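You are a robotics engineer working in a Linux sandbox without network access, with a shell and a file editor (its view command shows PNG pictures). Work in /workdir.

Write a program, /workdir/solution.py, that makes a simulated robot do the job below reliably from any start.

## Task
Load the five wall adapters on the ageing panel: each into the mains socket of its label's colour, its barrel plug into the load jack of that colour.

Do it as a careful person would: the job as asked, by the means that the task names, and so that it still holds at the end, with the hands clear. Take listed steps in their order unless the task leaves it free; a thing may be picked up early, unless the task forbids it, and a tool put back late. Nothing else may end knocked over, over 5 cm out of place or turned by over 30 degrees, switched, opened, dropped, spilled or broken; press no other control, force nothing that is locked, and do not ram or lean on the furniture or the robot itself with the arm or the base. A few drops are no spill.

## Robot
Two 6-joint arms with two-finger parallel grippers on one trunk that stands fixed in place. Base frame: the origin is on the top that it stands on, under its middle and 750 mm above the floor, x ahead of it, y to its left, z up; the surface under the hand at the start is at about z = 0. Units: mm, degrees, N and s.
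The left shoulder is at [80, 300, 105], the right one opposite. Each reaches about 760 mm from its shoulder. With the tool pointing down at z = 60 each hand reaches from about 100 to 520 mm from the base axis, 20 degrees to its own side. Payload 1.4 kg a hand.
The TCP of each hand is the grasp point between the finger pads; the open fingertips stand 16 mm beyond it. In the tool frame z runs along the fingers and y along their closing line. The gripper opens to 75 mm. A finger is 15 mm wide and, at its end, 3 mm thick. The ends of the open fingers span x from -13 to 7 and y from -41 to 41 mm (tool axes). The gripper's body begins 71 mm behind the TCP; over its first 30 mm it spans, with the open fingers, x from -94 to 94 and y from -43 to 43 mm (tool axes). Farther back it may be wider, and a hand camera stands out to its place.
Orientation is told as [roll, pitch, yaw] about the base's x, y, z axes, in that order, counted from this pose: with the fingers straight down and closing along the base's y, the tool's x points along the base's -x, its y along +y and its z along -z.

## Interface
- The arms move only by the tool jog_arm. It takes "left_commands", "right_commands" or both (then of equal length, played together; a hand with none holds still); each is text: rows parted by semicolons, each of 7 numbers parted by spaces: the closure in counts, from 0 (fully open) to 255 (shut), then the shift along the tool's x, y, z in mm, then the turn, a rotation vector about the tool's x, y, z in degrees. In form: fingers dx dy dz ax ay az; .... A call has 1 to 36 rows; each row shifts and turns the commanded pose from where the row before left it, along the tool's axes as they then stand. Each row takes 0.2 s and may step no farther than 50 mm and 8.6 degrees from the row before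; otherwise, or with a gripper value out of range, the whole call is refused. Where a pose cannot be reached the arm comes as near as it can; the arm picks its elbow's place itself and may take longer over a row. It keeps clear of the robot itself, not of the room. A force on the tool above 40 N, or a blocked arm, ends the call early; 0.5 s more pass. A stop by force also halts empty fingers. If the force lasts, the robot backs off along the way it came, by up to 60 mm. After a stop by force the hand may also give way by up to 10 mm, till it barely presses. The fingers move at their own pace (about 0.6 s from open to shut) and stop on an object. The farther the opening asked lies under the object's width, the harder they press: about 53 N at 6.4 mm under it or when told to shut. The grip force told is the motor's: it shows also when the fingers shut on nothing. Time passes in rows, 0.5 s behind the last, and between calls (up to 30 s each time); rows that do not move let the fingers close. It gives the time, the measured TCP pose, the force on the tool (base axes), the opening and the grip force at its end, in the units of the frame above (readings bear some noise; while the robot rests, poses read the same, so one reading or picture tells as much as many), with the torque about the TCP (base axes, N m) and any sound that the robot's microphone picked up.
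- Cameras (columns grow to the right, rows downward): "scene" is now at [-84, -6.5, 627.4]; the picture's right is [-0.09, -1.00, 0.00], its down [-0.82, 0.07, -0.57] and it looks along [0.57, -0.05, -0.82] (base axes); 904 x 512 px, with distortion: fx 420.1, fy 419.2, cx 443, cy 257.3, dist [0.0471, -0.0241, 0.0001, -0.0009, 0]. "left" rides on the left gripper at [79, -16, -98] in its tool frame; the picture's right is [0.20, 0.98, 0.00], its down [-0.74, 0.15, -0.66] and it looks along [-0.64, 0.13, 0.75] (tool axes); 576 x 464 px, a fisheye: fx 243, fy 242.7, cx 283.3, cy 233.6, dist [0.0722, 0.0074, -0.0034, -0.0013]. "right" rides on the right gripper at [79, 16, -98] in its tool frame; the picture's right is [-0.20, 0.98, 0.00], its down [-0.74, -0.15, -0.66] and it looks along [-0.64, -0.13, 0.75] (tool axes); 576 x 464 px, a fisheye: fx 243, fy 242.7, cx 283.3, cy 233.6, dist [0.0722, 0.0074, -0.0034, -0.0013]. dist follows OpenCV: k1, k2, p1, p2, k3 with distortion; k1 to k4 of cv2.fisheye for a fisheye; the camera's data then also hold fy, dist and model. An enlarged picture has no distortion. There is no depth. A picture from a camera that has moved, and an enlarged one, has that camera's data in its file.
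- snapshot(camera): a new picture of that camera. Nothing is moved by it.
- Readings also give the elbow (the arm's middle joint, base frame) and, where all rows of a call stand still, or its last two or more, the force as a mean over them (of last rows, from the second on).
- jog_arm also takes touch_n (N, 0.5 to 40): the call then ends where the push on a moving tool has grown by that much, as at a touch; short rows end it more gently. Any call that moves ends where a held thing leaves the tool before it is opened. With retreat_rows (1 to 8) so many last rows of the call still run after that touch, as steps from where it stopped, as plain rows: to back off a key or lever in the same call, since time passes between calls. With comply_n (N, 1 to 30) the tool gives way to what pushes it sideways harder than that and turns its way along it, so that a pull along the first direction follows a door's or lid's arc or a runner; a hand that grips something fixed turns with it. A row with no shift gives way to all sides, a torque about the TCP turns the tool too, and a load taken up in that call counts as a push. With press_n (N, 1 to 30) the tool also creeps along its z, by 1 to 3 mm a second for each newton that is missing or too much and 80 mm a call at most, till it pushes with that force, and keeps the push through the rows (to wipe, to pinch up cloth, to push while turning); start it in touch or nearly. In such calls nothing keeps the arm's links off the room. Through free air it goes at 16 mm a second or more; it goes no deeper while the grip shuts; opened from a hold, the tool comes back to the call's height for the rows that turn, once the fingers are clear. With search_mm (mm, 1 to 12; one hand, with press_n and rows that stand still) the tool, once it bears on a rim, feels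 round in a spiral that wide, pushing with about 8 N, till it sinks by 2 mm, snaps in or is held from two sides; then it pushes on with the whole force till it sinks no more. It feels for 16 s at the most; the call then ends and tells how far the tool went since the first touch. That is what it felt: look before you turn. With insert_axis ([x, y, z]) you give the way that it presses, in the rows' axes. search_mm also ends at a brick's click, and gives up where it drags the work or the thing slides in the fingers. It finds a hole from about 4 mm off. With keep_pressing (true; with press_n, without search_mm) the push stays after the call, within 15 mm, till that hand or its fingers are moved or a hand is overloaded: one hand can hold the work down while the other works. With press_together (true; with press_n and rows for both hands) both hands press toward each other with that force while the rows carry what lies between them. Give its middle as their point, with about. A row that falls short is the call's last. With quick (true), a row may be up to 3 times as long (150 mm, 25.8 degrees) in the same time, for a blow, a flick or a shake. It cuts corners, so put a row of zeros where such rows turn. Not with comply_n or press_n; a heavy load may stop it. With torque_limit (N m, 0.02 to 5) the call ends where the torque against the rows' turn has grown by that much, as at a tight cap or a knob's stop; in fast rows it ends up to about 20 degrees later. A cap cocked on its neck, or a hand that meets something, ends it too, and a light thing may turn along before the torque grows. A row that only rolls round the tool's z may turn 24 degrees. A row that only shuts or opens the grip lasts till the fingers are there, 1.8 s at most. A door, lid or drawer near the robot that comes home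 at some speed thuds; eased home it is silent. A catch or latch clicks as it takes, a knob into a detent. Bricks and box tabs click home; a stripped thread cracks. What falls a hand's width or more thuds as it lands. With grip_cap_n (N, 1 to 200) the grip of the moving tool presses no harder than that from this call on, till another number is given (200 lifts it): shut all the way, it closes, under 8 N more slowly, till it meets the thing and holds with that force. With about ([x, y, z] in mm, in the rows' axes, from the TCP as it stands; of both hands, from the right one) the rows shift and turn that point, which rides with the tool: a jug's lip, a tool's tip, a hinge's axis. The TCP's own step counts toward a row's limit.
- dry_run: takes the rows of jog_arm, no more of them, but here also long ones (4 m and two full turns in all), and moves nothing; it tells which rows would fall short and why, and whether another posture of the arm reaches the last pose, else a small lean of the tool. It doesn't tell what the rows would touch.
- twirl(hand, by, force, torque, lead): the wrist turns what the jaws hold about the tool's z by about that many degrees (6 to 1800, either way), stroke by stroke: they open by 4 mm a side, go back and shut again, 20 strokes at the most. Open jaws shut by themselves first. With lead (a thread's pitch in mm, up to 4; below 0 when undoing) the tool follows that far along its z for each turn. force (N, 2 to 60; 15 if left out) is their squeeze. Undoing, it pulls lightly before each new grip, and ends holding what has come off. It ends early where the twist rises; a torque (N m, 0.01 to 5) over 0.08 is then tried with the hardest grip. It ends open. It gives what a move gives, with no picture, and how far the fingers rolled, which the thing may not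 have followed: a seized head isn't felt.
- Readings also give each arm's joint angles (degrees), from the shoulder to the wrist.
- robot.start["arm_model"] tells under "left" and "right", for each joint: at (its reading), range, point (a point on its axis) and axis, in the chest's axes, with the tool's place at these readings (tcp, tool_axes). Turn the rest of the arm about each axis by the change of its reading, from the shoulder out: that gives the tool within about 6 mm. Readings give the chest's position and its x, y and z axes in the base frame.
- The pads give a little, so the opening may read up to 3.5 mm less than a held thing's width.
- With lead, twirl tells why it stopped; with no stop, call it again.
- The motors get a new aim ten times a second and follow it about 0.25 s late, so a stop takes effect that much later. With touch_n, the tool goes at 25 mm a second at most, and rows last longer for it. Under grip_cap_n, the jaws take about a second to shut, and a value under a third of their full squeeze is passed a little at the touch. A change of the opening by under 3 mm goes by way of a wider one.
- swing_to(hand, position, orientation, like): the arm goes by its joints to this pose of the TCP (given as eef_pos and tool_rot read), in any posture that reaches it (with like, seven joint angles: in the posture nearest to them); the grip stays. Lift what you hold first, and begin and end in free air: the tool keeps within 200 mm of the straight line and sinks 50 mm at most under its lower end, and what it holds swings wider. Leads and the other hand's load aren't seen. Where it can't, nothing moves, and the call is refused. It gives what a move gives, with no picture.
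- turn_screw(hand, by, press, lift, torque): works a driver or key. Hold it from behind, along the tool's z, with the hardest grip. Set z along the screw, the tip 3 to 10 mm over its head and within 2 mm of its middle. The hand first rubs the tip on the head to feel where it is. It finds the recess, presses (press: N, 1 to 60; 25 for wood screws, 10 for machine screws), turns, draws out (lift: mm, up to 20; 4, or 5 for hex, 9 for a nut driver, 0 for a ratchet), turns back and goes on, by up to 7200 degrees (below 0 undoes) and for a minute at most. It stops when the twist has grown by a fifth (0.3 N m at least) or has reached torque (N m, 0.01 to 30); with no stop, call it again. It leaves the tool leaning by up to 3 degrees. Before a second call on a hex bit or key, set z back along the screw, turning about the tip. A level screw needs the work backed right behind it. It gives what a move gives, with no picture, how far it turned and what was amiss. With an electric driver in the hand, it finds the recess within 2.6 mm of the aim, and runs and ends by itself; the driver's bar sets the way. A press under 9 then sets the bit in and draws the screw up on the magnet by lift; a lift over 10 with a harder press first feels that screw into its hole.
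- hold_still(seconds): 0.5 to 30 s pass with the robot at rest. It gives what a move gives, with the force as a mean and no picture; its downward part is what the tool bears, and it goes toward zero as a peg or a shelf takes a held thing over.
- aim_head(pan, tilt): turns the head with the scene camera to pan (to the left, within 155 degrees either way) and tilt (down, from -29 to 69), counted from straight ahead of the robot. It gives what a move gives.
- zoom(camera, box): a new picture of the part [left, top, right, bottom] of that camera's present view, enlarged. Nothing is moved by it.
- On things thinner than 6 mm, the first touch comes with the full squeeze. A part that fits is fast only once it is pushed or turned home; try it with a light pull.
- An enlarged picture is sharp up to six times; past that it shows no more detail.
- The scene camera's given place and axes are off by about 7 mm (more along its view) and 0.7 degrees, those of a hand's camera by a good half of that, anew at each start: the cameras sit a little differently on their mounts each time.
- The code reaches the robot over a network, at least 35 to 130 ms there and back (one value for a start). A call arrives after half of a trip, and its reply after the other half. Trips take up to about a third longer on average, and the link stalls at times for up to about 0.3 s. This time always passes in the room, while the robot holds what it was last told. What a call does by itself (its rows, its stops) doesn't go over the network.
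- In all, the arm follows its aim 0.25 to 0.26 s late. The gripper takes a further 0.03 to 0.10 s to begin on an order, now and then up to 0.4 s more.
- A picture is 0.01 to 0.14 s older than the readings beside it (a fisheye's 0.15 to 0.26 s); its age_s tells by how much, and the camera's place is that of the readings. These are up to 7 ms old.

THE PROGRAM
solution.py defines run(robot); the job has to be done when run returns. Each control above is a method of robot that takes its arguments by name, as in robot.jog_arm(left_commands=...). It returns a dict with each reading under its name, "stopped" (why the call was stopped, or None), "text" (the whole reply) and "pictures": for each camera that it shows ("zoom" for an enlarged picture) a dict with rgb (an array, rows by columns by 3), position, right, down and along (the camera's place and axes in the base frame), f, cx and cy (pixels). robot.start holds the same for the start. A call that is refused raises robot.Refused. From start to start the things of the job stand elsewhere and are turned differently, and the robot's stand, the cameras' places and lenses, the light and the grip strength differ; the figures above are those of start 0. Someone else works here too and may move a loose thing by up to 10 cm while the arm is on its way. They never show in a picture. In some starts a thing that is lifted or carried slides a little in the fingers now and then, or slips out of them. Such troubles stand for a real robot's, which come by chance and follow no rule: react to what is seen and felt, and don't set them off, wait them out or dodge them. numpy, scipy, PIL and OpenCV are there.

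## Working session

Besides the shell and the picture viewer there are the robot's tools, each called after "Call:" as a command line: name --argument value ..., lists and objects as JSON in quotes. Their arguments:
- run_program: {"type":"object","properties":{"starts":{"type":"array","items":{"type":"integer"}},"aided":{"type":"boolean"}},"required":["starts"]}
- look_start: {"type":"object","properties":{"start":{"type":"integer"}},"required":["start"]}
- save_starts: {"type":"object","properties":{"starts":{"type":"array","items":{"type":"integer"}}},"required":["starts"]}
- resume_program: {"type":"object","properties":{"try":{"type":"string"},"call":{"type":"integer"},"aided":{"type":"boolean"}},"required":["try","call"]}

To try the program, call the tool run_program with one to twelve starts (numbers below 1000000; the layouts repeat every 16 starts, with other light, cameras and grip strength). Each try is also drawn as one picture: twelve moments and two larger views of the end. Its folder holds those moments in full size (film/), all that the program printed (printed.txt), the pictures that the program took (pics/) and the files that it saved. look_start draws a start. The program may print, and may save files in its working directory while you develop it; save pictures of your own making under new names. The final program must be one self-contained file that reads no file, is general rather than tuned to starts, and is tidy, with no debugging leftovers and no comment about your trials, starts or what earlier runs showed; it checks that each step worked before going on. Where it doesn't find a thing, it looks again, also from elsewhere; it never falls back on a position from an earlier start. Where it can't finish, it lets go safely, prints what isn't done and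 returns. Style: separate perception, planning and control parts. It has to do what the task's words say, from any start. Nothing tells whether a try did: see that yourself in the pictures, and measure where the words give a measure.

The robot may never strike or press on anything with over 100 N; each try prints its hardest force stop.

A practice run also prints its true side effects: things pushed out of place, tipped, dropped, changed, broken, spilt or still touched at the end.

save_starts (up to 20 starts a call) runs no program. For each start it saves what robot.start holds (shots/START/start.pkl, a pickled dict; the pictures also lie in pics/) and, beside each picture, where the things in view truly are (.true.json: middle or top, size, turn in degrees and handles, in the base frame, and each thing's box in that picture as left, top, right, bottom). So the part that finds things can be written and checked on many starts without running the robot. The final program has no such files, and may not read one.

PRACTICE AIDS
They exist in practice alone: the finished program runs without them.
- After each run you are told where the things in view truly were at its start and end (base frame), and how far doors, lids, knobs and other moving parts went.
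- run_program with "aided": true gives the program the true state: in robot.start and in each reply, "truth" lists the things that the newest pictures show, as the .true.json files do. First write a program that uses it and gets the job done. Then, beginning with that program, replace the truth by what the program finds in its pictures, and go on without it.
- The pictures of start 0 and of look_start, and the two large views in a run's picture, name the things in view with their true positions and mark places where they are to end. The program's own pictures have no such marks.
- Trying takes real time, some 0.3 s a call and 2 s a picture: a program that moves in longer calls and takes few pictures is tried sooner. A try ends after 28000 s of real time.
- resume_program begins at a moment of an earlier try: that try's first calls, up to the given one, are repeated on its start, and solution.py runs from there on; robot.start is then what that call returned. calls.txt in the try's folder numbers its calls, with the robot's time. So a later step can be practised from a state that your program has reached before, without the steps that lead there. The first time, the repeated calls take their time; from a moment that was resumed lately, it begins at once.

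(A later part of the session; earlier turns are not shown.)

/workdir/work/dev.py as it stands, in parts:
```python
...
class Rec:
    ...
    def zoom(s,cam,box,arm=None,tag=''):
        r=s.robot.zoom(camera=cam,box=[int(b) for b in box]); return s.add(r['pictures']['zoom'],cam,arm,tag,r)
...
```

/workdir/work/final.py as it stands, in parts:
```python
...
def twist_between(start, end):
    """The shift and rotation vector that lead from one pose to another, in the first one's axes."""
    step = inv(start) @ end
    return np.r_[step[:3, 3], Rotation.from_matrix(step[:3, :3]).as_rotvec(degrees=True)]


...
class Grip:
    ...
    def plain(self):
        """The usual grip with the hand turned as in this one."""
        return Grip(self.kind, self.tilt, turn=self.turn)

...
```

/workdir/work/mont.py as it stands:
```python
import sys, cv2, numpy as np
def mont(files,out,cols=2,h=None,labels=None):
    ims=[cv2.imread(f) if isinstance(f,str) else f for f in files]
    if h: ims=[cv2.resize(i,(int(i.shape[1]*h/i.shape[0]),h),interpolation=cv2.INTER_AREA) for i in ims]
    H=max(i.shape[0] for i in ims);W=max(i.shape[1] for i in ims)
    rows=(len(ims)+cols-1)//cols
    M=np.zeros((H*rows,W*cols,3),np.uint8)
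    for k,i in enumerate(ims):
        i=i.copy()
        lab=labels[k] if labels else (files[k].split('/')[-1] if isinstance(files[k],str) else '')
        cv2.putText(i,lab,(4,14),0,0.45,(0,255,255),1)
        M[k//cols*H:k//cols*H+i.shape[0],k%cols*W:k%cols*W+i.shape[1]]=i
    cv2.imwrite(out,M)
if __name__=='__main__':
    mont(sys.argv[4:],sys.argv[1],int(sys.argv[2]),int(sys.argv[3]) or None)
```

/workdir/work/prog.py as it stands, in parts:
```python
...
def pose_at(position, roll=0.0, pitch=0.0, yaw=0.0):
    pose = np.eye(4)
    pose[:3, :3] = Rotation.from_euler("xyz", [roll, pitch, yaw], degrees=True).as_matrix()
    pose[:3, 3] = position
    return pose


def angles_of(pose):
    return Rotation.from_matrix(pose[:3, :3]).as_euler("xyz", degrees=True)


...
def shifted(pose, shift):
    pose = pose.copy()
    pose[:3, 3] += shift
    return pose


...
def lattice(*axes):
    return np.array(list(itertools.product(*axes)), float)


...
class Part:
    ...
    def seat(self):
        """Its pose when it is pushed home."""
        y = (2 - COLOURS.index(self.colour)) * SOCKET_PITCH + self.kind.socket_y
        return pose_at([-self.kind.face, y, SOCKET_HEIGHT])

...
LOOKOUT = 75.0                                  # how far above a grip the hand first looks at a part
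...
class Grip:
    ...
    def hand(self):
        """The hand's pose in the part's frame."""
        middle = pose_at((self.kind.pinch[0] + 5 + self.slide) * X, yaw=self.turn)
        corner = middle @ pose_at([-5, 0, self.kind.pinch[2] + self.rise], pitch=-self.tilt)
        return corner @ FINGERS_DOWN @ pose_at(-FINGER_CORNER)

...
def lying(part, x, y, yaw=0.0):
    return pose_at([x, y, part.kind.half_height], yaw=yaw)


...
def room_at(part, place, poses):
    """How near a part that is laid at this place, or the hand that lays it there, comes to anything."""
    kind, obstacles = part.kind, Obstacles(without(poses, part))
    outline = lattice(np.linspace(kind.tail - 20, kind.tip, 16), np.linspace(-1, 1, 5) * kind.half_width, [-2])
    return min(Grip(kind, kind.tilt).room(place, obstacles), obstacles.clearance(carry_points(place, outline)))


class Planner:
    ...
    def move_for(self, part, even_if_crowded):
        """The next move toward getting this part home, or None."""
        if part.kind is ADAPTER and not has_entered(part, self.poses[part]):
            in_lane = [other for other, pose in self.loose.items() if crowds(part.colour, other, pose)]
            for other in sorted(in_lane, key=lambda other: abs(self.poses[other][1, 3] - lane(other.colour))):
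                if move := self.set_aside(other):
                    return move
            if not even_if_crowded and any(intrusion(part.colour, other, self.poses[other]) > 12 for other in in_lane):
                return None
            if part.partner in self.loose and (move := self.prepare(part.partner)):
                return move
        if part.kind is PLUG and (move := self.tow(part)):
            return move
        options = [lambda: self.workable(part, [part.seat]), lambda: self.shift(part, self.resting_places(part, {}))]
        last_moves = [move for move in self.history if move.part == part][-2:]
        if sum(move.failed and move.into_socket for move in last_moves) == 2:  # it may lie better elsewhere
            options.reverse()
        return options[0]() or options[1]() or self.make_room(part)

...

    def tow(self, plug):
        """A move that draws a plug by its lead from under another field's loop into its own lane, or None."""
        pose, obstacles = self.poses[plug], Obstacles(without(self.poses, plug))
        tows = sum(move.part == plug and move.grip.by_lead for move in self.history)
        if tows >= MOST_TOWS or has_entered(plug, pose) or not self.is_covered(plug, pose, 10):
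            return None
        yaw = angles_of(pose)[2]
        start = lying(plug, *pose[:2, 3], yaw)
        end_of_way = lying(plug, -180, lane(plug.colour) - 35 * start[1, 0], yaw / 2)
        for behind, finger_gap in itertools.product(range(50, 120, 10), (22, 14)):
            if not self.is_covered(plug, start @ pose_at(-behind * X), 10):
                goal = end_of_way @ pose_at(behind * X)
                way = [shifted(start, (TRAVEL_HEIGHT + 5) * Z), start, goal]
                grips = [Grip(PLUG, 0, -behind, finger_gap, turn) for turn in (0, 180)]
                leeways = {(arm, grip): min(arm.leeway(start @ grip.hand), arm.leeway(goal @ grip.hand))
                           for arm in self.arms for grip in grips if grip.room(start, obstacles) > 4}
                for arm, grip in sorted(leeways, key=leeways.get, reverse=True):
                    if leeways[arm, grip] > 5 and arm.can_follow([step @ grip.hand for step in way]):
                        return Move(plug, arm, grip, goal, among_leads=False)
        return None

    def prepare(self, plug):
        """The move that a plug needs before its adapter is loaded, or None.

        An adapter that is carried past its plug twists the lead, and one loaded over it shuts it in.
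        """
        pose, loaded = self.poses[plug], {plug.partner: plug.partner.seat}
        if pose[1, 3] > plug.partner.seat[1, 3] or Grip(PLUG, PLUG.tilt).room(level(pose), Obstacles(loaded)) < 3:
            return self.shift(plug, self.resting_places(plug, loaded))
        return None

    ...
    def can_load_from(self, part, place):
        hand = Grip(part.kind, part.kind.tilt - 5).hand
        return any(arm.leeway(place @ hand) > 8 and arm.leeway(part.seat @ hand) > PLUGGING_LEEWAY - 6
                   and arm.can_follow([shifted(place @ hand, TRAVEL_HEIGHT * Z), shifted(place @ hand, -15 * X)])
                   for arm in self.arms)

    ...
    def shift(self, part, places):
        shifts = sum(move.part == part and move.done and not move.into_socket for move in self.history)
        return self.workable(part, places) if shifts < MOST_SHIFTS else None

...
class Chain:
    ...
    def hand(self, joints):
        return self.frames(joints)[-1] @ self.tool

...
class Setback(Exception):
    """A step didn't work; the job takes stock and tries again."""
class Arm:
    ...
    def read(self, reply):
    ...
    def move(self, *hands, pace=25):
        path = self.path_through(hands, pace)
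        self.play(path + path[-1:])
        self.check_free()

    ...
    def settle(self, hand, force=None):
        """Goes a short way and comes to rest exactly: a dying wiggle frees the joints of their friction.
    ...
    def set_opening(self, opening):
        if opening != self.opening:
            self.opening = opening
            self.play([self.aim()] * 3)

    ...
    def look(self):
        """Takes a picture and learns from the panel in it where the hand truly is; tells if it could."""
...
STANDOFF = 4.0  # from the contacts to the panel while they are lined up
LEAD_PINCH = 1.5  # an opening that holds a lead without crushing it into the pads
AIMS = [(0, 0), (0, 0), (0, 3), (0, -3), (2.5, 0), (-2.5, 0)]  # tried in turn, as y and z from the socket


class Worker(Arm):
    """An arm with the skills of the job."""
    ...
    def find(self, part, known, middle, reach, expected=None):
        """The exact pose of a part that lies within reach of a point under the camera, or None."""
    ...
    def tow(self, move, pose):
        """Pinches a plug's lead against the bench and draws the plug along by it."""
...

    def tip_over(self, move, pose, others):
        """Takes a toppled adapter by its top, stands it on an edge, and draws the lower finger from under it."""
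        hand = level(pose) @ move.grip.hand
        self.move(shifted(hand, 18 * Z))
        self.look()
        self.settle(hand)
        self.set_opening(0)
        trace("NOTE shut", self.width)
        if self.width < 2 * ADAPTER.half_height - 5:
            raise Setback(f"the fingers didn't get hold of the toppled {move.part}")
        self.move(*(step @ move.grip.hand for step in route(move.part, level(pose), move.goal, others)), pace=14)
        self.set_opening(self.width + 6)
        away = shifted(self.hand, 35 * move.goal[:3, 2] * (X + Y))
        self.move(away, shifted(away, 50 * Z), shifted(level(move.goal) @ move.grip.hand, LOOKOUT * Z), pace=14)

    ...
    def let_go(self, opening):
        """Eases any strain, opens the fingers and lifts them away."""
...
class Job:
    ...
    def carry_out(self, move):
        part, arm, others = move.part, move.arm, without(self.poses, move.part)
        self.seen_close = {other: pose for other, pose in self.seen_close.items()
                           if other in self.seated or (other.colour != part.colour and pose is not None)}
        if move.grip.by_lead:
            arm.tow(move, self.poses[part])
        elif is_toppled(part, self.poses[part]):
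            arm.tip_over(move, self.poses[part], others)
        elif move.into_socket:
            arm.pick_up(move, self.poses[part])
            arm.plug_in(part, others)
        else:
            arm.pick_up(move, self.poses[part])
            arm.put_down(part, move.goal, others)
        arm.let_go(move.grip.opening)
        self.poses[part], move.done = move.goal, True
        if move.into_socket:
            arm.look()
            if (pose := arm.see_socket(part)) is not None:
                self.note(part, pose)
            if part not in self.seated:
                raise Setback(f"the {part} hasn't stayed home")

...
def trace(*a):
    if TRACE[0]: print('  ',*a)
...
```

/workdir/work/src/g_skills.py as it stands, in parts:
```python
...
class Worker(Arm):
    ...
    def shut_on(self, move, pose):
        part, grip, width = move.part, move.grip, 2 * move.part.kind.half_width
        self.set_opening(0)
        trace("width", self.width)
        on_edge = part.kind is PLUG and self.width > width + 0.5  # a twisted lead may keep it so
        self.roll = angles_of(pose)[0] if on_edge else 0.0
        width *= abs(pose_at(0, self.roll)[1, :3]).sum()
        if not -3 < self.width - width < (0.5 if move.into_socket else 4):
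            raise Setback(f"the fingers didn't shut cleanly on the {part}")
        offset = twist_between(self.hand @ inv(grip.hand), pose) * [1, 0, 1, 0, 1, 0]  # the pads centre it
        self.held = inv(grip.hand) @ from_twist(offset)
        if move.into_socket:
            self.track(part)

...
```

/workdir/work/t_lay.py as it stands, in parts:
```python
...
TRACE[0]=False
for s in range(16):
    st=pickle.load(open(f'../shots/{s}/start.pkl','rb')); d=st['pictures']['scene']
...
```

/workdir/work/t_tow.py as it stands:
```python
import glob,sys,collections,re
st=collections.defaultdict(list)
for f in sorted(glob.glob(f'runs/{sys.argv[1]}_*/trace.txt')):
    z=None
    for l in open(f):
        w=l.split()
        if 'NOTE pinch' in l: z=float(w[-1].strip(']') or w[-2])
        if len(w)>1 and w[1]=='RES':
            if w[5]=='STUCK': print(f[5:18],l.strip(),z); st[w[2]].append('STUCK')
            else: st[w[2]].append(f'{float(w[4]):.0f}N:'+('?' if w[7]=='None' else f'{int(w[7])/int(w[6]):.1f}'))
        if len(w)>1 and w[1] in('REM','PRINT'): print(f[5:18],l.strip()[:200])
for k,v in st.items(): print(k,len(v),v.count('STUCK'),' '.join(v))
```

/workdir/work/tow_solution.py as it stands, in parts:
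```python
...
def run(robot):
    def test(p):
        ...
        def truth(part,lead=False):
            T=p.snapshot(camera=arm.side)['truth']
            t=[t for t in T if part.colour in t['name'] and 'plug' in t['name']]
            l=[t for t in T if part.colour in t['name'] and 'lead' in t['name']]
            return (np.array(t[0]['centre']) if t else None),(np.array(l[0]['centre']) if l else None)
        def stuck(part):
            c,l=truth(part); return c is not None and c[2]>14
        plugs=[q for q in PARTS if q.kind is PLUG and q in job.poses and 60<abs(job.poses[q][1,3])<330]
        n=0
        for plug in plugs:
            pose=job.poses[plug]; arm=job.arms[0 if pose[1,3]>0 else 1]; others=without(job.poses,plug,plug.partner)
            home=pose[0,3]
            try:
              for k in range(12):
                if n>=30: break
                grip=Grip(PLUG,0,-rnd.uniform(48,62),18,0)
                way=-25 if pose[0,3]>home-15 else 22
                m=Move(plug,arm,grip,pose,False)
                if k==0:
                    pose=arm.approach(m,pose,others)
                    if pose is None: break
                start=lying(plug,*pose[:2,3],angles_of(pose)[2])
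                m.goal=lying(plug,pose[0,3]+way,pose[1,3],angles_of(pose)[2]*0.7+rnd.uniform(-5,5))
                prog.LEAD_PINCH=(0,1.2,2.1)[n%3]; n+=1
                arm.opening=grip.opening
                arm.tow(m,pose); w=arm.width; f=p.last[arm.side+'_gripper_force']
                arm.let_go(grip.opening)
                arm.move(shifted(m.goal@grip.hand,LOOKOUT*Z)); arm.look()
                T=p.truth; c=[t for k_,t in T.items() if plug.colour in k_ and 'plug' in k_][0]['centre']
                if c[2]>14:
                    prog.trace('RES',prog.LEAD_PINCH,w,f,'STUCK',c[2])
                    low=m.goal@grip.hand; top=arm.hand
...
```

```bash
cd /workdir/work; python3 - <<'E'
s=open('src/g_skills.py').read()
a=s.index('    def tow(self'); b=s.index('    def tip_over(')
s=s[:a]+'''    def tow(self, move, pose, others):
        """Pinches a plug's lead against the bench, draws the plug along by it, and sees that it stays there."""
        pinch, end = lying(move.part, *pose[:2, 3], angles_of(pose)[2]) @ move.grip.hand, move.goal @ move.grip.hand
        self.move(shifted(pinch, LOOKOUT * Z), shifted(pinch, 6 * Z))
        self.settle(pinch, force=-3 * Z)
        with contextlib.suppress(Setback):  # so light a hold may count as lost while the fingers come to rest
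            self.set_opening(LEAD_PINCH)
        trace("NOTE pinch", self.width, self.hand[:3, 3])
        self.move(shifted(self.hand, 4 * Z), shifted(end, 4 * Z), pace=8)
        trace("NOTE towed", self.width, self.hand[:3, 3])
        for stroke in WIPES:
            self.let_go(move.grip.opening)
            self.move(shifted(end, LOOKOUT * Z))
            self.look()
            if self.find(move.part, others, move.goal[:2, 3], 85, move.goal) is not None:
                return
            trace("NOTE wipe")
            self.move(shifted(end, 6 * Z))
            for way in (0, stroke, 0):
                self.settle(end @ pose_at(way * X), force=-5 * Z)
        raise Setback(f"the {move.part} doesn't lie where it was drawn to")

'''+s[b:]
s=s.replace('''LEAD_PINCH = 1.5  # an opening that holds a lead without crushing it into the pads
AIMS = [(0, 0), (0, 0), (0, 3), (0, -3), (2.5, 0), (-2.5, 0)]  # tried in turn, as y and z from the socket
''','''AIMS = [(0, 0), (0, 0), (0, 3), (0, -3), (2.5, 0), (-2.5, 0)]  # tried in turn, as y and z from the socket
LEAD_PINCH = 2.1       # an opening that holds a lead without crushing it
WIPES = (15, -15, 25)  # strokes over the bench that rid a fingertip of a lead that clings to it
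''')
open('src/g_skills.py','w').write(s)
s=open('src/h_job.py').read()
s=s.replace("arm.tow(move, self.poses[part])","arm.tow(move, self.poses[part], others)")
open('src/h_job.py','w').write(s)
s=open('src/e_plan.py').read()
s=s.replace("(move := self.tow(part)):","(move := self.tow(part) or self.turn_round(part)):")
s=s.replace('''    def prepare(self, plug):''','''    def turn_round(self, plug):
        """The first half of the turn for a plug whose lead would curl if it were turned the short way, or None."""
        if angles_of(self.poses[plug])[2] < 115:
            return None
        places = (lying(plug, x, plug.seat[1, 3] + y, -80) for y, x in lattice((0, 15, -15, -30), (-160, -130, -190)))
        return self.shift(plug, (place for place in places
                                 if room_at(plug, place, self.poses) > 8 and self.can_load_from(plug, place)))

    def prepare(self, plug):''')
open('src/e_plan.py','w').write(s)
s=open('tow_solution.py').read()
a=s.index("                prog.LEAD_PINCH=(0"); b=s.index("                if pose is None: break\n            except")
s=s[:a]+'''                prog.LEAD_PINCH=(0,1.8,2.1)[n%3]; n+=1
                arm.opening=grip.opening
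                found=[]; find=arm.find; lg=arm.let_go; wf=[]
                def find2(*a):
                    c=[t for k_,t in p.truth.items() if plug.colour in k_ and 'plug' in k_][0]['centre']
                    r=find(*a); found.append((c[2],r)); return r
                def lg2(o): wf.append((arm.width,p.last[arm.side+'_gripper_force'])); lg(o)
                arm.find=find2; arm.let_go=lg2
                try: arm.tow(m,pose,others)
                finally:
                    del arm.find, arm.let_go
                    if found:
                        pose=found[-1][1]
                        if found[0][0]>14: prog.trace('RES',prog.LEAD_PINCH,*wf[0],'STUCK',[(z,r is not None) for z,r in found])
                        else: prog.trace('RES',prog.LEAD_PINCH,*wf[0],'free',way,None if found[0][1] is None else round(pose[0,3]-start[0,3]))
                    else: prog.trace('REM lost',prog.LEAD_PINCH)
                    if found and found[-1][0]>14: return
'''+s[b:]
s=s.replace('n>=30','n>=48').replace('range(12)','range(16)')
open('tow_solution.py','w').write(s)
E
python3 build.py; cp tow_solution.py ../solution.py; grep -n "def pose_on_bench" -A22 prog.py; grep -n "def pose_near" -A14 prog.py
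```

```text
507:def pose_on_bench(picture, part, rough):
508-    """The exact pose of a loose part, which may be turned round or propped up; None if it doesn't show."""
509-    slides, headings = ((0, -7, 7), (0,)) if part.kind is ADAPTER else ((0,), (0, 180))
510-    flat = (4, 4, 1, 3, 3, 8)
511-    trials = lattice(slides, [0], [0], [0], [0], np.add.outer(headings, (0, -14, 14)).ravel())
512-    fit = fit_part(picture, part, rough, flat, trials)
513-    if part.kind is PLUG and fit.share < 0.85:
514-        trials = lattice((0, -3, 3), (0, -3, 3), [0], [0], [0], range(0, 360, 20))
515-        fit = max(fit, fit_part(picture, part, rough, flat, trials), key=lambda fit: fit.share)
516-    if fit.share < part.kind.good_fit:
517-        eye = (inv(rough) @ picture.pose)[:3, 3]
518-        attitudes = list(lattice((0, 12), (0, -28, 28), (0, -16, 16), headings))
519-        if part.kind is PLUG:  # an arched lead may stand it on its nose
520-            attitudes += list(lattice([14], (0, 45), (30, 55), range(0, 360, 30)))
521-        trials = [(*lift * eye / eye[2], *angles) for lift, *angles in attitudes]
522-        propped = fit_part(picture, part, rough, (4, 4, 3, 10, 8, 10), trials)
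523-        fit = propped if propped.share > fit.share + 0.1 else fit
524-    return fit.pose if fit.share > 0.6 * part.kind.good_fit else None
525-
526-
527-def pose_near(picture, part, guess):
528-    """The pose of a loose part that was last measured at the guess; None if it doesn't show there."""
529-    eye = (inv(guess) @ picture.pose)[:3, 3]
527:def pose_near(picture, part, guess):
528-    """The pose of a loose part that was last measured at the guess; None if it doesn't show there."""
529-    eye = (inv(guess) @ picture.pose)[:3, 3]
530-    shows_depth = part.kind is ADAPTER or eye[2] > 0.47 * norm(eye)  # a plug seen end on doesn't
531-    spread = (1, 2, 1 if shows_depth else 0.12, 2, 2, 3)
532-    setting = "seated" if has_entered(part, guess) else "lying"
533-    fit = fit_part(picture, part, guess, spread, setting=setting)
534-    if fit.share < part.kind.good_fit:
535-        nudges = lattice((0, -5, 5), (0, -3, 3), [0], [0], [0], (0, -10, 10))
536-        fit = fit_part(picture, part, guess, spread, nudges, setting)
537-    return fit.pose if fit.share > 0.4 * part.kind.good_fit else None
538-
539-
540-def pose_in_fingers(picture, part, guess, roll):
541-    """The pose of a held part, which may have slid from the guess; None if it doesn't show."""
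```

Call:
run_program --starts '[2000,2003,2005,2007,2013,2015]' --aided true

```text
start 2000: the program ran to its end; ended at 645 s after 429 calls; force stops 0; side effects: none; picture: runs/044_start2000/film.png
truly, at the start (base frame, mm): red-label adapter lead middle [250.0, 28.0, 4.0]; red-label wall adapter middle [335.0, 80.0, 13.0], turned -78.0 degrees; red-ring barrel plug middle [357.0, 25.0, 6.0], turned -78.0 degrees; yellow-label adapter lead middle [209.0, 183.0, 4.0]; yellow-label wall adapter middle [295.0, 235.0, 13.0], turned -79.0 degrees; yellow-ring barrel plug middle [316.0, 180.0, 6.0], turned -79.0 degrees; green-label adapter lead middle [185.0, -170.0, 4.0]; green-label wall adapter middle [282.0, -148.0, 13.0], turned -97.0 degrees; green-ring barrel plug middle [285.0, -207.0, 6.0], turned -97.0 degrees; blue-label adapter lead middle [228.0, -363.0, 4.0]; blue-label wall adapter middle [303.0, -297.0, 13.0], turned -68.0 degrees; blue-ring barrel plug middle [334.0, -347.0, 6.0], turned -68.0 degrees; white-label adapter lead middle [265.0, -93.0, 3.0]; white-label wall adapter middle [350.0, -51.0, 13.0], turned -75.0 degrees; white-ring barrel plug middle [375.0, -104.0, 6.0], turned -75.0 degrees; green terminal block middle [339.0, 443.0, 19.0], turned 0.0 degrees
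truly, at the end (base frame, mm): red-label adapter lead middle [241.0, 52.0, 4.0]; red-label wall adapter middle [334.0, 82.0, 13.0], turned -83.0 degrees; red-ring barrel plug middle [345.0, 19.0, 6.0], turned -101.0 degrees; yellow-label adapter lead middle [189.0, 201.0, 4.0]; yellow-label wall adapter middle [295.0, 235.0, 13.0], turned -79.0 degrees; yellow-ring barrel plug middle [282.0, 159.0, 6.0], turned -108.0 degrees; green-label adapter lead middle [186.0, -161.0, 4.0]; green-label wall adapter middle [282.0, -148.0, 13.0], turned -97.0 degrees; green-ring barrel plug middle [280.0, -225.0, 6.0], turned -112.0 degrees; blue-label adapter lead middle [209.0, -328.0, 4.0]; blue-label wall adapter middle [303.0, -291.0, 13.0], turned -75.0 degrees; blue-ring barrel plug middle [305.0, -337.0, 6.0], turned -114.0 degrees; white-label adapter lead middle [265.0, -93.0, 3.0]; white-label wall adapter middle [350.0, -51.0, 13.0], turned -75.0 degrees; white-ring barrel plug middle [375.0, -104.0, 6.0], turned -75.0 degrees; green terminal block middle [339.0, 443.0, 19.0], turned 0.0 degrees
real 1044s cpu 86s calls 430

start 2003: the program ran to its end; ended at 230 s after 158 calls; force stops 0; side effects: none; picture: runs/044_start2003/film.png
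truly, at the start (base frame, mm): red-label adapter lead middle [265.0, 177.0, 4.0]; red-label wall adapter middle [350.0, 230.0, 13.0], turned -78.0 degrees; red-ring barrel plug middle [373.0, 175.0, 6.0], turned -78.0 degrees; yellow-label adapter lead middle [256.0, 315.0, 4.0]; yellow-label wall adapter middle [350.0, 349.0, 13.0], turned -90.0 degrees; yellow-ring barrel plug middle [361.0, 291.0, 6.0], turned -90.0 degrees; green-label adapter lead middle [197.0, -79.0, 4.0]; green-label wall adapter middle [289.0, -41.0, 13.0], turned -87.0 degrees; green-ring barrel plug middle [302.0, -99.0, 6.0], turned -87.0 degrees; blue-label adapter lead middle [235.0, -252.0, 4.0]; blue-label wall adapter middle [321.0, -202.0, 13.0], turned -79.0 degrees; blue-ring barrel plug middle [342.0, -257.0, 6.0], turned -79.0 degrees; white-label adapter lead middle [232.0, 13.0, 3.0]; white-label wall adapter middle [304.0, 74.0, 13.0], turned -61.0 degrees; white-ring barrel plug middle [341.0, 28.0, 6.0], turned -61.0 degrees; burn-in chart middle [619.0, 237.0, 94.0], turned -86.0 degrees
truly, at the end (base frame, mm): red-label adapter lead middle [259.0, 191.0, 4.0]; red-label wall adapter middle [350.0, 230.0, 13.0], turned -79.0 degrees; red-ring barrel plug middle [366.0, 175.0, 6.0], turned -90.0 degrees; yellow-label adapter lead middle [244.0, 325.0, 4.0]; yellow-label wall adapter middle [350.0, 349.0, 13.0], turned -90.0 degrees; yellow-ring barrel plug middle [339.0, 294.0, 6.0], turned -88.0 degrees; green-label adapter lead middle [196.0, -76.0, 4.0]; green-label wall adapter middle [289.0, -41.0, 13.0], turned -87.0 degrees; green-ring barrel plug middle [302.0, -104.0, 6.0], turned -95.0 degrees; blue-label adapter lead middle [227.0, -241.0, 4.0]; blue-label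 wall adapter middle [321.0, -202.0, 13.0], turned -79.0 degrees; blue-ring barrel plug middle [333.0, -264.0, 6.0], turned -92.0 degrees; white-label adapter lead middle [232.0, 13.0, 3.0]; white-label wall adapter middle [304.0, 74.0, 13.0], turned -61.0 degrees; white-ring barrel plug middle [341.0, 28.0, 6.0], turned -61.0 degrees; green terminal block middle [339.0, 543.0, 19.0], turned 0.0 degrees
real 420s cpu 36s calls 159

start 2005: the program ran to its end; ended at 289 s after 200 calls; force stops 0; side effects: yellow ageing lead is still touched; picture: runs/044_start2005/film.png
truly, at the start (base frame, mm): red-label adapter lead middle [250.0, 88.0, 4.0]; red-label wall adapter middle [346.0, 114.0, 13.0], turned -95.0 degrees; red-ring barrel plug middle [352.0, 56.0, 6.0], turned -95.0 degrees; yellow-label adapter lead middle [253.0, 313.0, 4.0]; yellow-label wall adapter middle [349.0, 285.0, 13.0], turned -126.0 degrees; yellow-ring barrel plug middle [324.0, 232.0, 6.0], turned -126.0 degrees; green-label adapter lead middle [258.0, -201.0, 4.0]; green-label wall adapter middle [341.0, -145.0, 13.0], turned -76.0 degrees; green-ring barrel plug middle [365.0, -199.0, 6.0], turned -76.0 degrees; blue-label adapter lead middle [200.0, -362.0, 4.0]; blue-label wall adapter middle [262.0, -284.0, 13.0], turned -58.0 degrees; blue-ring barrel plug middle [301.0, -328.0, 6.0], turned -58.0 degrees; white-label adapter lead middle [220.0, -77.0, 4.0]; white-label wall adapter middle [297.0, -13.0, 13.0], turned -70.0 degrees; white-ring barrel plug middle [327.0, -63.0, 6.0], turned -70.0 degrees; green terminal block middle [339.0, 443.0, 19.0], turned 0.0 degrees
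truly, at the end (base frame, mm): red-label adapter lead middle [249.0, 104.0, 4.0]; red-label wall adapter middle [346.0, 115.0, 13.0], turned -96.0 degrees; red-ring barrel plug middle [346.0, 53.0, 6.0], turned -111.0 degrees; yellow-label adapter lead middle [234.0, 315.0, 36.0]; yellow-label wall adapter middle [349.0, 285.0, 13.0], turned -126.0 degrees; yellow-ring barrel plug middle [267.0, 262.0, 36.0], turned -77.0 degrees; green-label adapter lead middle [258.0, -201.0, 4.0]; green-label wall adapter middle [341.0, -145.0, 13.0], turned -76.0 degrees; green-ring barrel plug middle [365.0, -199.0, 6.0], turned -76.0 degrees; blue-label adapter lead middle [200.0, -362.0, 4.0]; blue-label wall adapter middle [262.0, -284.0, 13.0], turned -58.0 degrees; blue-ring barrel plug middle [301.0, -328.0, 6.0], turned -58.0 degrees; white-label adapter lead middle [220.0, -77.0, 4.0]; white-label wall adapter middle [297.0, -13.0, 13.0], turned -70.0 degrees; white-ring barrel plug middle [327.0, -63.0, 6.0], turned -70.0 degrees; small green capacitor middle [211.0, 443.0, 24.0], turned 90.0 degrees
real 562s cpu 40s calls 201

start 2007: the program ran to its end; ended at 381 s after 250 calls; force stops 0; side effects: none; picture: runs/044_start2007/film.png
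truly, at the start (base frame, mm): red-label adapter lead middle [243.0, 110.0, 4.0]; red-label wall adapter middle [339.0, 136.0, 13.0], turned -94.0 degrees; red-ring barrel plug middle [345.0, 78.0, 6.0], turned -94.0 degrees; yellow-label adapter lead middle [219.0, 208.0, 4.0]; yellow-label wall adapter middle [302.0, 263.0, 13.0], turned -76.0 degrees; yellow-ring barrel plug middle [326.0, 209.0, 6.0], turned -76.0 degrees; green-label adapter lead middle [233.0, -175.0, 4.0]; green-label wall adapter middle [328.0, -144.0, 13.0], turned -92.0 degrees; green-ring barrel plug middle [337.0, -203.0, 6.0], turned -92.0 degrees; blue-label adapter lead middle [253.0, -328.0, 4.0]; blue-label wall adapter middle [352.0, -309.0, 13.0], turned -99.0 degrees; blue-ring barrel plug middle [353.0, -368.0, 6.0], turned -99.0 degrees; white-label adapter lead middle [262.0, -74.0, 4.0]; white-label wall adapter middle [358.0, -44.0, 13.0], turned -92.0 degrees; white-ring barrel plug middle [366.0, -102.0, 6.0], turned -92.0 degrees; green terminal block middle [339.0, 443.0, 19.0], turned 0.0 degrees
truly, at the end (base frame, mm): red-label adapter lead middle [230.0, 120.0, 4.0]; red-label wall adapter middle [339.0, 136.0, 13.0], turned -94.0 degrees; red-ring barrel plug middle [321.0, 94.0, 6.0], turned -82.0 degrees; yellow-label adapter lead middle [206.0, 226.0, 3.0]; yellow-label wall adapter middle [302.0, 266.0, 13.0], turned -80.0 degrees; yellow-ring barrel plug middle [308.0, 204.0, 6.0], turned -99.0 degrees; green-label adapter lead middle [233.0, -169.0, 4.0]; green-label wall adapter middle [328.0, -144.0, 13.0], turned -92.0 degrees; green-ring barrel plug middle [337.0, -207.0, 6.0], turned -98.0 degrees; blue-label adapter lead middle [256.0, -330.0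, 4.0]; blue-label wall adapter middle [352.0, -309.0, 13.0], turned -99.0 degrees; blue-ring barrel plug middle [352.0, -393.0, 6.0], turned -110.0 degrees; white-label adapter lead middle [262.0, -74.0, 4.0]; white-label wall adapter middle [358.0, -44.0, 13.0], turned -92.0 degrees; white-ring barrel plug middle [366.0, -102.0, 6.0], turned -92.0 degrees; copper rod coil middle [275.0, 445.0, 23.0], turned -90.0 degrees
real 678s cpu 73s calls 251

start 2013: the program ran to its end; ended at 482 s after 316 calls; force stops 0; side effects: none; picture: runs/044_start2013/film.png
truly, at the start (base frame, mm): red-label adapter lead middle [255.0, 150.0, 4.0]; red-label wall adapter middle [346.0, 191.0, 13.0], turned -85.0 degrees; red-ring barrel plug middle [361.0, 134.0, 6.0], turned -85.0 degrees; yellow-label adapter lead middle [162.0, 316.0, 4.0]; yellow-label wall adapter middle [259.0, 339.0, 13.0], turned -96.0 degrees; yellow-ring barrel plug middle [263.0, 281.0, 6.0], turned -96.0 degrees; green-label adapter lead middle [242.0, -83.0, 4.0]; green-label wall adapter middle [340.0, -65.0, 13.0], turned -99.0 degrees; green-ring barrel plug middle [341.0, -124.0, 6.0], turned -99.0 degrees; blue-label adapter lead middle [257.0, -210.0, 4.0]; blue-label wall adapter middle [357.0, -201.0, 13.0], turned -105.0 degrees; blue-ring barrel plug middle [352.0, -260.0, 6.0], turned -105.0 degrees; white-label adapter lead middle [259.0, 23.0, 4.0]; white-label wall adapter middle [355.0, 51.0, 13.0], turned -94.0 degrees; white-ring barrel plug middle [362.0, -7.0, 6.0], turned -94.0 degrees; burn-in chart middle [624.0, 211.0, 94.0], turned -83.0 degrees
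truly, at the end (base frame, mm): red-label adapter lead middle [246.0, 167.0, 4.0]; red-label wall adapter middle [346.0, 191.0, 13.0], turned -85.0 degrees; red-ring barrel plug middle [345.0, 124.0, 6.0], turned -104.0 degrees; yellow-label adapter lead middle [162.0, 316.0, 4.0]; yellow-label wall adapter middle [259.0, 339.0, 13.0], turned -96.0 degrees; yellow-ring barrel plug middle [263.0, 281.0, 6.0], turned -96.0 degrees; green-label adapter lead middle [234.0, -86.0, 4.0]; green-label wall adapter middle [340.0, -65.0, 13.0], turned -99.0 degrees; green-ring barrel plug middle [321.0, -156.0, 6.0], turned -113.0 degrees; blue-label adapter lead middle [251.0, -204.0, 4.0]; blue-label wall adapter middle [357.0, -201.0, 13.0], turned -105.0 degrees; blue-ring barrel plug middle [333.0, -274.0, 6.0], turned -112.0 degrees; white-label adapter lead middle [259.0, 23.0, 4.0]; white-label wall adapter middle [355.0, 51.0, 13.0], turned -94.0 degrees; white-ring barrel plug middle [362.0, -7.0, 6.0], turned -94.0 degrees; green terminal block middle [339.0, 543.0, 19.0], turned 0.0 degrees
real 858s cpu 86s calls 317

start 2015: the program ran to its end; ended at 701 s after 476 calls; force stops 0; side effects: none; picture: runs/044_start2015/film.png
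truly, at the start (base frame, mm): red-label adapter lead middle [227.0, 54.0, 4.0]; red-label wall adapter middle [311.0, 108.0, 13.0], turned -77.0 degrees; red-ring barrel plug middle [334.0, 54.0, 6.0], turned -77.0 degrees; yellow-label adapter lead middle [214.0, 189.0, 4.0]; yellow-label wall adapter middle [307.0, 226.0, 13.0], turned -88.0 degrees; yellow-ring barrel plug middle [320.0, 169.0, 6.0], turned -88.0 degrees; green-label adapter lead middle [195.0, -176.0, 4.0]; green-label wall adapter middle [286.0, -133.0, 13.0], turned -85.0 degrees; green-ring barrel plug middle [302.0, -190.0, 6.0], turned -85.0 degrees; blue-label adapter lead middle [267.0, -399.0, 4.0]; blue-label wall adapter middle [345.0, -337.0, 13.0], turned -71.0 degrees; blue-ring barrel plug middle [374.0, -388.0, 6.0], turned -71.0 degrees; white-label adapter lead middle [233.0, -18.0, 4.0]; white-label wall adapter middle [332.0, 2.0, 13.0], turned -98.0 degrees; white-ring barrel plug middle [334.0, -56.0, 6.0], turned -98.0 degrees; green terminal block middle [339.0, 443.0, 19.0], turned 0.0 degrees
truly, at the end (base frame, mm): red-label adapter lead middle [224.0, 47.0, 3.0]; red-label wall adapter middle [311.0, 108.0, 13.0], turned -77.0 degrees; red-ring barrel plug middle [326.0, 47.0, 6.0], turned -74.0 degrees; yellow-label adapter lead middle [209.0, 194.0, 4.0]; yellow-label wall adapter middle [307.0, 226.0, 13.0], turned -88.0 degrees; yellow-ring barrel plug middle [310.0, 161.0, 6.0], turned -90.0 degrees; green-label adapter lead middle [186.0, -188.0, 4.0]; green-label wall adapter middle [286.0, -133.0, 13.0], turned -85.0 degrees; green-ring barrel plug middle [264.0, -284.0, 6.0], turned -142.0 degrees; blue-label adapter lead middle [267.0, -399.0,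 4.0]; blue-label wall adapter middle [345.0, -337.0, 13.0], turned -71.0 degrees; blue-ring barrel plug middle [374.0, -388.0, 6.0], turned -71.0 degrees; white-label adapter lead middle [228.0, -38.0, 4.0]; white-label wall adapter middle [320.0, 2.0, 13.0], turned -92.0 degrees; white-ring barrel plug middle [334.0, -56.0, 6.0], turned -96.0 degrees; copper rod coil middle [275.0, 445.0, 23.0], turned -90.0 degrees
real 1171s cpu 82s calls 477
```

```bash
cd /workdir; python3 work/t_tow.py 044; grep -h "NOTE" runs/044*/trace.txt | grep -v "pinch\|towed" | cut -d' ' -f3- | cut -c1-100 | sort | uniq -c
```

```text
044_start2000 [145] REM lost 1.8
044_start2000 [297] REM lost 1.8
044_start2000 [425] REM lost 0
044_start2003 [63] REM lost 2.1
044_start2003 [85] REM lost 1.8
044_start2003 [121] REM lost 1.8
044_start2003 [154] REM lost 1.8
044_start2005 [112] REM lost 1.8
044_start2005 [200] RES 2.1 2.2 1.8 STUCK [(34.0, False), (37.0, True)] 14.4
044_start2007 [53] REM lost 1.8
044_start2007 [157] REM lost 2.1
044_start2007 [246] REM lost 1.8
044_start2013 [155] REM lost 2.1
044_start2013 [164] REM lost 0
044_start2013 [312] REM lost 1.8
044_start2015 [297] REM lost 1.8
044_start2015 [472] RES 2.1 2.6 3.3 STUCK [(37.0, False), (6.0, False), (6.0, False)] 13.45
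0 46 0 52N:0.9 51N:0.8 47N:0.7 48N:0.9 51N:0.9 48N:1.2 48N:0.8 52N:0.9 53N:0.9 48N:? 53N:0.8 57N:1.0 55N:0.8 57N:0.7 55N:0.9 50N:0.9 51N:1.0 55N:0.8 52N:0.9 54N:0.9 54N:1.0 52N:0.9 56N:1.0 57N:1.0 53N:0.7 55N:0.9 55N:1.0 55N:0.7 52N:0.8 55N:0.9 49N:1.0 49N:? 50N:0.8 42N:0.2 40N:-0.1 42N:0.0 42N:0.1 39N:-0.0 41N:0.0 55N:0.9 50N:0.7 52N:0.8 56N:1.0 54N:0.9 50N:1.0 48N:0.7
1.8 37 0 4N:0.8 8N:1.0 8N:0.9 4N:0.8 5N:1.0 4N:0.9 8N:0.9 4N:0.7 6N:0.9 8N:0.9 5N:0.9 9N:1.0 5N:0.9 8N:0.9 9N:0.9 6N:0.9 5N:0.9 5N:1.0 8N:0.8 8N:0.9 6N:1.0 8N:0.8 6N:1.0 5N:? 8N:0.9 0N:-0.0 0N:-0.0 0N:-0.0 7N:0.2 0N:0.0 6N:0.9 6N:0.8 8N:0.9 29N:0.9 7N:0.2 7N:0.7 9N:0.8
2.1 41 2 6N:0.9 5N:0.8 4N:0.7 5N:1.0 4N:0.5 4N:0.7 4N:0.9 4N:0.8 3N:0.8 3N:? 3N:1.0 4N:0.7 7N:0.9 6N:1.0 7N:0.9 7N:1.0 5N:0.9 STUCK 5N:0.8 0N:? 4N:0.8 4N:0.7 7N:1.0 5N:0.8 5N:0.8 3N:0.8 6N:0.9 4N:0.8 0N:0.1 0N:-0.0 0N:-0.0 0N:-0.0 0N:-0.1 7N:0.8 6N:0.9 0N:0.1 4N:1.0 8N:0.8 5N:? 6N:0.8 STUCK
      3 the green barrel plug doesn't lie where it was drawn to
      1 the left arm was held up: out of reach
      5 the left arm was held up: stopped in row 2 (left hand): the held thing left the tool; the commanded 
      1 the left arm was held up: stopped in row 4 (left hand): the held thing left the tool; the commanded 
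      2 the left arm was held up: stopped in row 5 (left hand): the held thing left the tool; the commanded 
      3 the right arm was held up: stopped in row 2 (right hand): the held thing left the tool; the commande
      2 the right arm was held up: stopped in row 4 (right hand): the held thing left the tool; the commande
      1 the right arm was held up: stopped in row 5 (right hand): the held thing left the tool; the commande
      1 the yellow barrel plug doesn't lie where it was drawn to
     16 wipe
```

```bash
cd /workdir/work; cat recs.py | head -40; python3 - <<'E'
import cv2,glob
from mont import mont
a=sorted(glob.glob('../runs/044_start2005/pics/*left.png'))[-2:]+sorted(glob.glob('../runs/044_start2005/pics/*zoom.png'))[-1:]
b=sorted(glob.glob('../runs/044_start2015/pics/*right.png'))[-3:]
mont(a+b,'m0.png',3,300)
E
grep -n "def detect_parts" -A32 prog.py; grep -n "^class Picture" -A75 prog.py | grep "def \|\"\"\""
```

```text
from prog import *; from lib import *; import prog, mont, os
TRACE[0]=False
def measures(run):
    """(call, part, guess, pose, spread, options, picture maker)"""
    log=load(run); z=None
    for n,l in enumerate(log):
        for k in l[2].get('kept',[]):
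            if k[0]=='zoom': z=(n,k)
            if k[0]=='measure':
                part=Part(k[1],ADAPTER if k[2]=='adapter' else PLUG)
                yield z[0],part,k[3],k[4],k[5],k[6],(lambda z=z:Picture(data(run,z[0],log),z[1][2]).seen_from(z[1][1]))
def draw(p,pose,sets,half=38,size=460):
    c=p.project(pose[:3,3]); s=p.focal[0]/norm(pose[:3,3]-p.pose[:3,3]); k=size/(2*half*s)
    M=np.array([[k,0,size/2-k*c[0]],[0,k,size/2-k*c[1]]])
    im=cv2.warpAffine(bgr((np.maximum(p.rgb,0)/255)**.6*255),M,(size,size),flags=cv2.INTER_CUBIC)
    for pts,col in sets:
        for u in p.project(carry_points(pose,pts)): cv2.circle(im,tuple((M@np.r_[u,1]).round().astype(int)),1,col,-1)
    return im
def show(ims,lab,cols=4):
    if os.path.exists('a.png'): os.remove('a.png')
    mont.mont(ims,'a.png',cols,None,lab)
688:def detect_parts(pictures, parts, known, low, high, clutter=()):
689-    """Rough poses of those parts that lie between two corners on the bench with their marks up.
690-
691-    What lies behind the known parts, or behind any of the clutter's sets of corners, is ruled out.
692-    """
693-    found = {}
694-    for kind, score, size in ((ADAPTER, adapter_score, 25), (PLUG, plug_score, 7)):
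695-        wanted = [part for part in parts if part.kind is kind]
696-        if wanted:
697-            view = TopView(pictures, low, high, 2 * kind.half_height, {**known, **found}, clutter)
698-        for part in wanted:
699-            mark = view.likeness(part.colour, size)
700-            spots = view.spots(mark, size, 20 if part.colour == "white" else 4)
701-            certainty, pose = best_place(view, mark, score, spots, size, kind.half_height)
702-            if certainty > LEAST_CERTAINTY:
703-                found[part] = pose
704-    return found
705-
706-
707-def detect_toppled(pictures, known, clutter):
708-    """The rough pose of an adapter that lies on its side, or None."""
709-    view = TopView(pictures, BENCH_LOW, BENCH_HIGH, 30, known, clutter)
710-    slope = np.hypot(*np.gradient(cv2.GaussianBlur(view.shade, (0, 0), 1.2)))
711-    edges = np.where(view.free, ramp(slope, 0.015, 0.06), -1).astype(np.float32)
712-    thick_and_dark = cv2.erode(np.uint8(view.relief(cv2.MORPH_BLACKHAT, 35) > 0.6) * view.free, np.ones((7, 7)))
713-    spots = 12 * np.argwhere(cv2.dilate(thick_and_dark, np.ones((81, 81)))[::12, ::12].T) + view.low
714-    certainty, pose = best_place(view, edges, flank_score, spots, 20, ADAPTER.half_width)
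715-    trace("NOTE toppled", None if pose is None else (pose[:2, 3], angles_of(pose)[2]), int(100 * certainty))
716-    return pose @ pose_at(0, roll=90) if certainty > LEAST_CERTAINTY else None
717-
718-
719-class SceneCamera:
720-    """The camera on the head: it finds the panel, and gives the overview of the bench."""
170-    """A camera picture with its lens, and the camera's pose as far as it is known."""
172-    def __init__(self, data, balance):
182-    def seen_from(self, pose):
187-    def through_lens(self, local):
188-        """Pixels of points that are given in the camera's own axes."""
201-    def project(self, points):
204-    def holds(self, pixels, margin=3):
210-    def box_around(self, points, least):
211-        """The box [left, top, right, bottom] that holds the points, or None if they aren't in view."""
219-def white_balance(rgb):
220-    """Gains that make a picture's prevailing colour, the bench's, grey."""
226-def sample(image, pixels, smoothness=cv2.INTER_LINEAR):
227-    """The image's values at an array of pixel positions; zero outside it."""
234-def colourfulness(rgb, colour):
235-    """How surely each pixel has this colour, from 0 to 1; any neutral pixel passes for white."""
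```

View /workdir/work/m0.png

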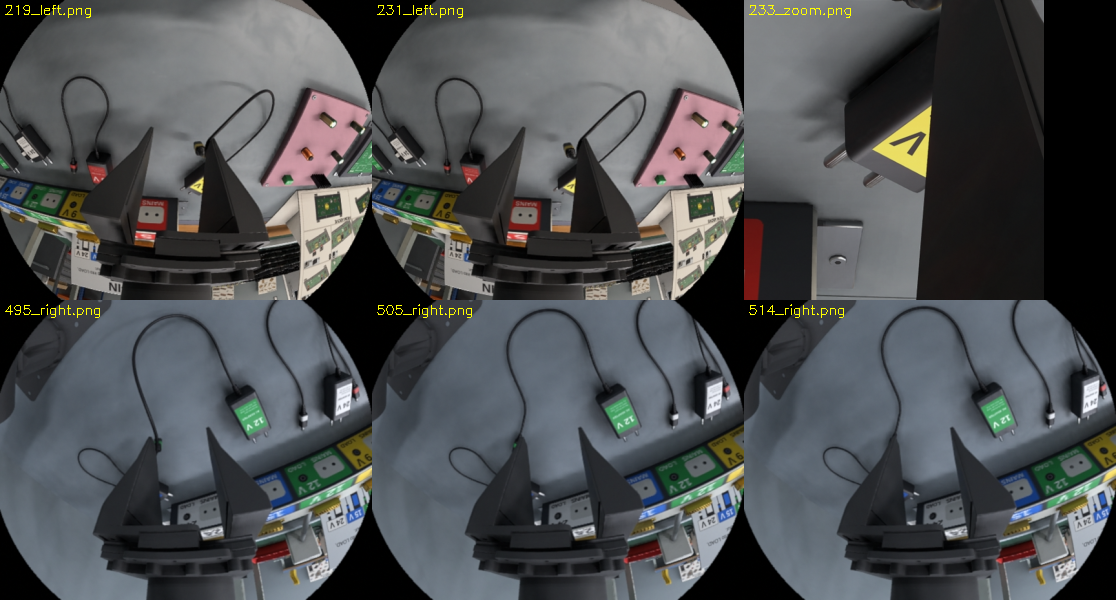

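```bash
cd /workdir/work; python3 - <<'E'
s=open('src/g_skills.py').read()
s=s.replace('''        with contextlib.suppress(Setback):  # so light a hold may count as lost while the fingers come to rest
            self.set_opening(LEAD_PINCH)
''','''        self.set_opening(0)
''')
s=s.replace('''LEAD_PINCH = 2.1       # an opening that holds a lead without crushing it
''','')
s=s.replace('''            self.move(shifted(end, LOOKOUT * Z))
            self.look()
            if self.find(move.part, others, move.goal[:2, 3], 85, move.goal) is not None:
                return
''','''            self.move(shifted(move.goal @ move.grip.plain.hand, LOOKOUT * Z))
            self.look()
            pose = self.find(move.part, others, move.goal[:2, 3], 55, move.goal)
            trace("NOTE lies", None if pose is None else twist_between(move.goal, pose))
            if pose is not None and norm(pose[:3, 3] - move.goal[:3, 3]) < 60:
                return
''')
open('src/g_skills.py','w').write(s)
E
python3 build.py; echo 0 > drops.txt; cp dev_solution.py ../solution.py
```

```text
(no output)
```

Call:
resume_program --try "041_start2014" --call 606 --aided true

```text
start 2014: the program ran to its end; ended at 977 s after 221 calls; force stops 3, the hardest at 51 N; side effects: none; picture: runs/045_start2014/film.png
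truly, at the start (base frame, mm): red-label adapter lead middle [195.0, 126.0, 4.0]; red-label wall adapter middle [274.0, 187.0, 13.0], turned -72.0 degrees; red-ring barrel plug middle [302.0, 135.0, 6.0], turned -72.0 degrees; yellow-label adapter lead middle [256.0, 327.0, 4.0]; yellow-label wall adapter middle [334.0, 389.0, 13.0], turned -71.0 degrees; yellow-ring barrel plug middle [362.0, 337.0, 6.0], turned -71.0 degrees; green-label adapter lead middle [234.0, -105.0, 4.0]; green-label wall adapter middle [330.0, -80.0, 13.0], turned -94.0 degrees; green-ring barrel plug middle [336.0, -139.0, 6.0], turned -94.0 degrees; blue-label adapter lead middle [261.0, -255.0, 4.0]; blue-label wall adapter middle [354.0, -218.0, 13.0], turned -88.0 degrees; blue-ring barrel plug middle [366.0, -276.0, 6.0], turned -88.0 degrees; white-label adapter lead middle [225.0, -27.0, 4.0]; white-label wall adapter middle [298.0, 41.0, 13.0], turned -66.0 degrees; white-ring barrel plug middle [331.0, -8.0, 6.0], turned -66.0 degrees; burn-in chart middle [622.0, 224.0, 94.0], turned -93.0 degrees
truly, at the end (base frame, mm): red-label adapter lead middle [309.0, 269.0, 21.0]; red-label wall adapter middle [397.0, 300.0, 42.0], turned -90.0 degrees; red-ring barrel plug middle [412.0, 248.0, 42.0], turned -90.0 degrees; yellow-label adapter lead middle [308.0, 160.0, 22.0]; yellow-label wall adapter middle [398.0, 186.0, 42.0], turned -90.0 degrees; yellow-ring barrel plug middle [412.0, 134.0, 42.0], turned -90.0 degrees; green-label adapter lead middle [378.0, 27.0, 28.0]; green-label wall adapter middle [396.0, 71.0, 42.0], turned -88.0 degrees; green-ring barrel plug middle [412.0, 20.0, 42.0], turned 92.0 degrees; blue-label adapter lead middle [309.0, -78.0, 20.0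]; blue-label wall adapter middle [398.0, -42.0, 42.0], turned -90.0 degrees; blue-ring barrel plug middle [412.0, -94.0, 42.0], turned -90.0 degrees; white-label adapter lead middle [309.0, -187.0, 21.0]; white-label wall adapter middle [397.0, -156.0, 42.0], turned -90.0 degrees; white-ring barrel plug middle [412.0, -208.0, 42.0], turned -90.0 degrees; green terminal block middle [339.0, 543.0, 19.0], turned 0.0 degrees
All five adapters and their plugs are home.
real 481s cpu 34s calls 219
```

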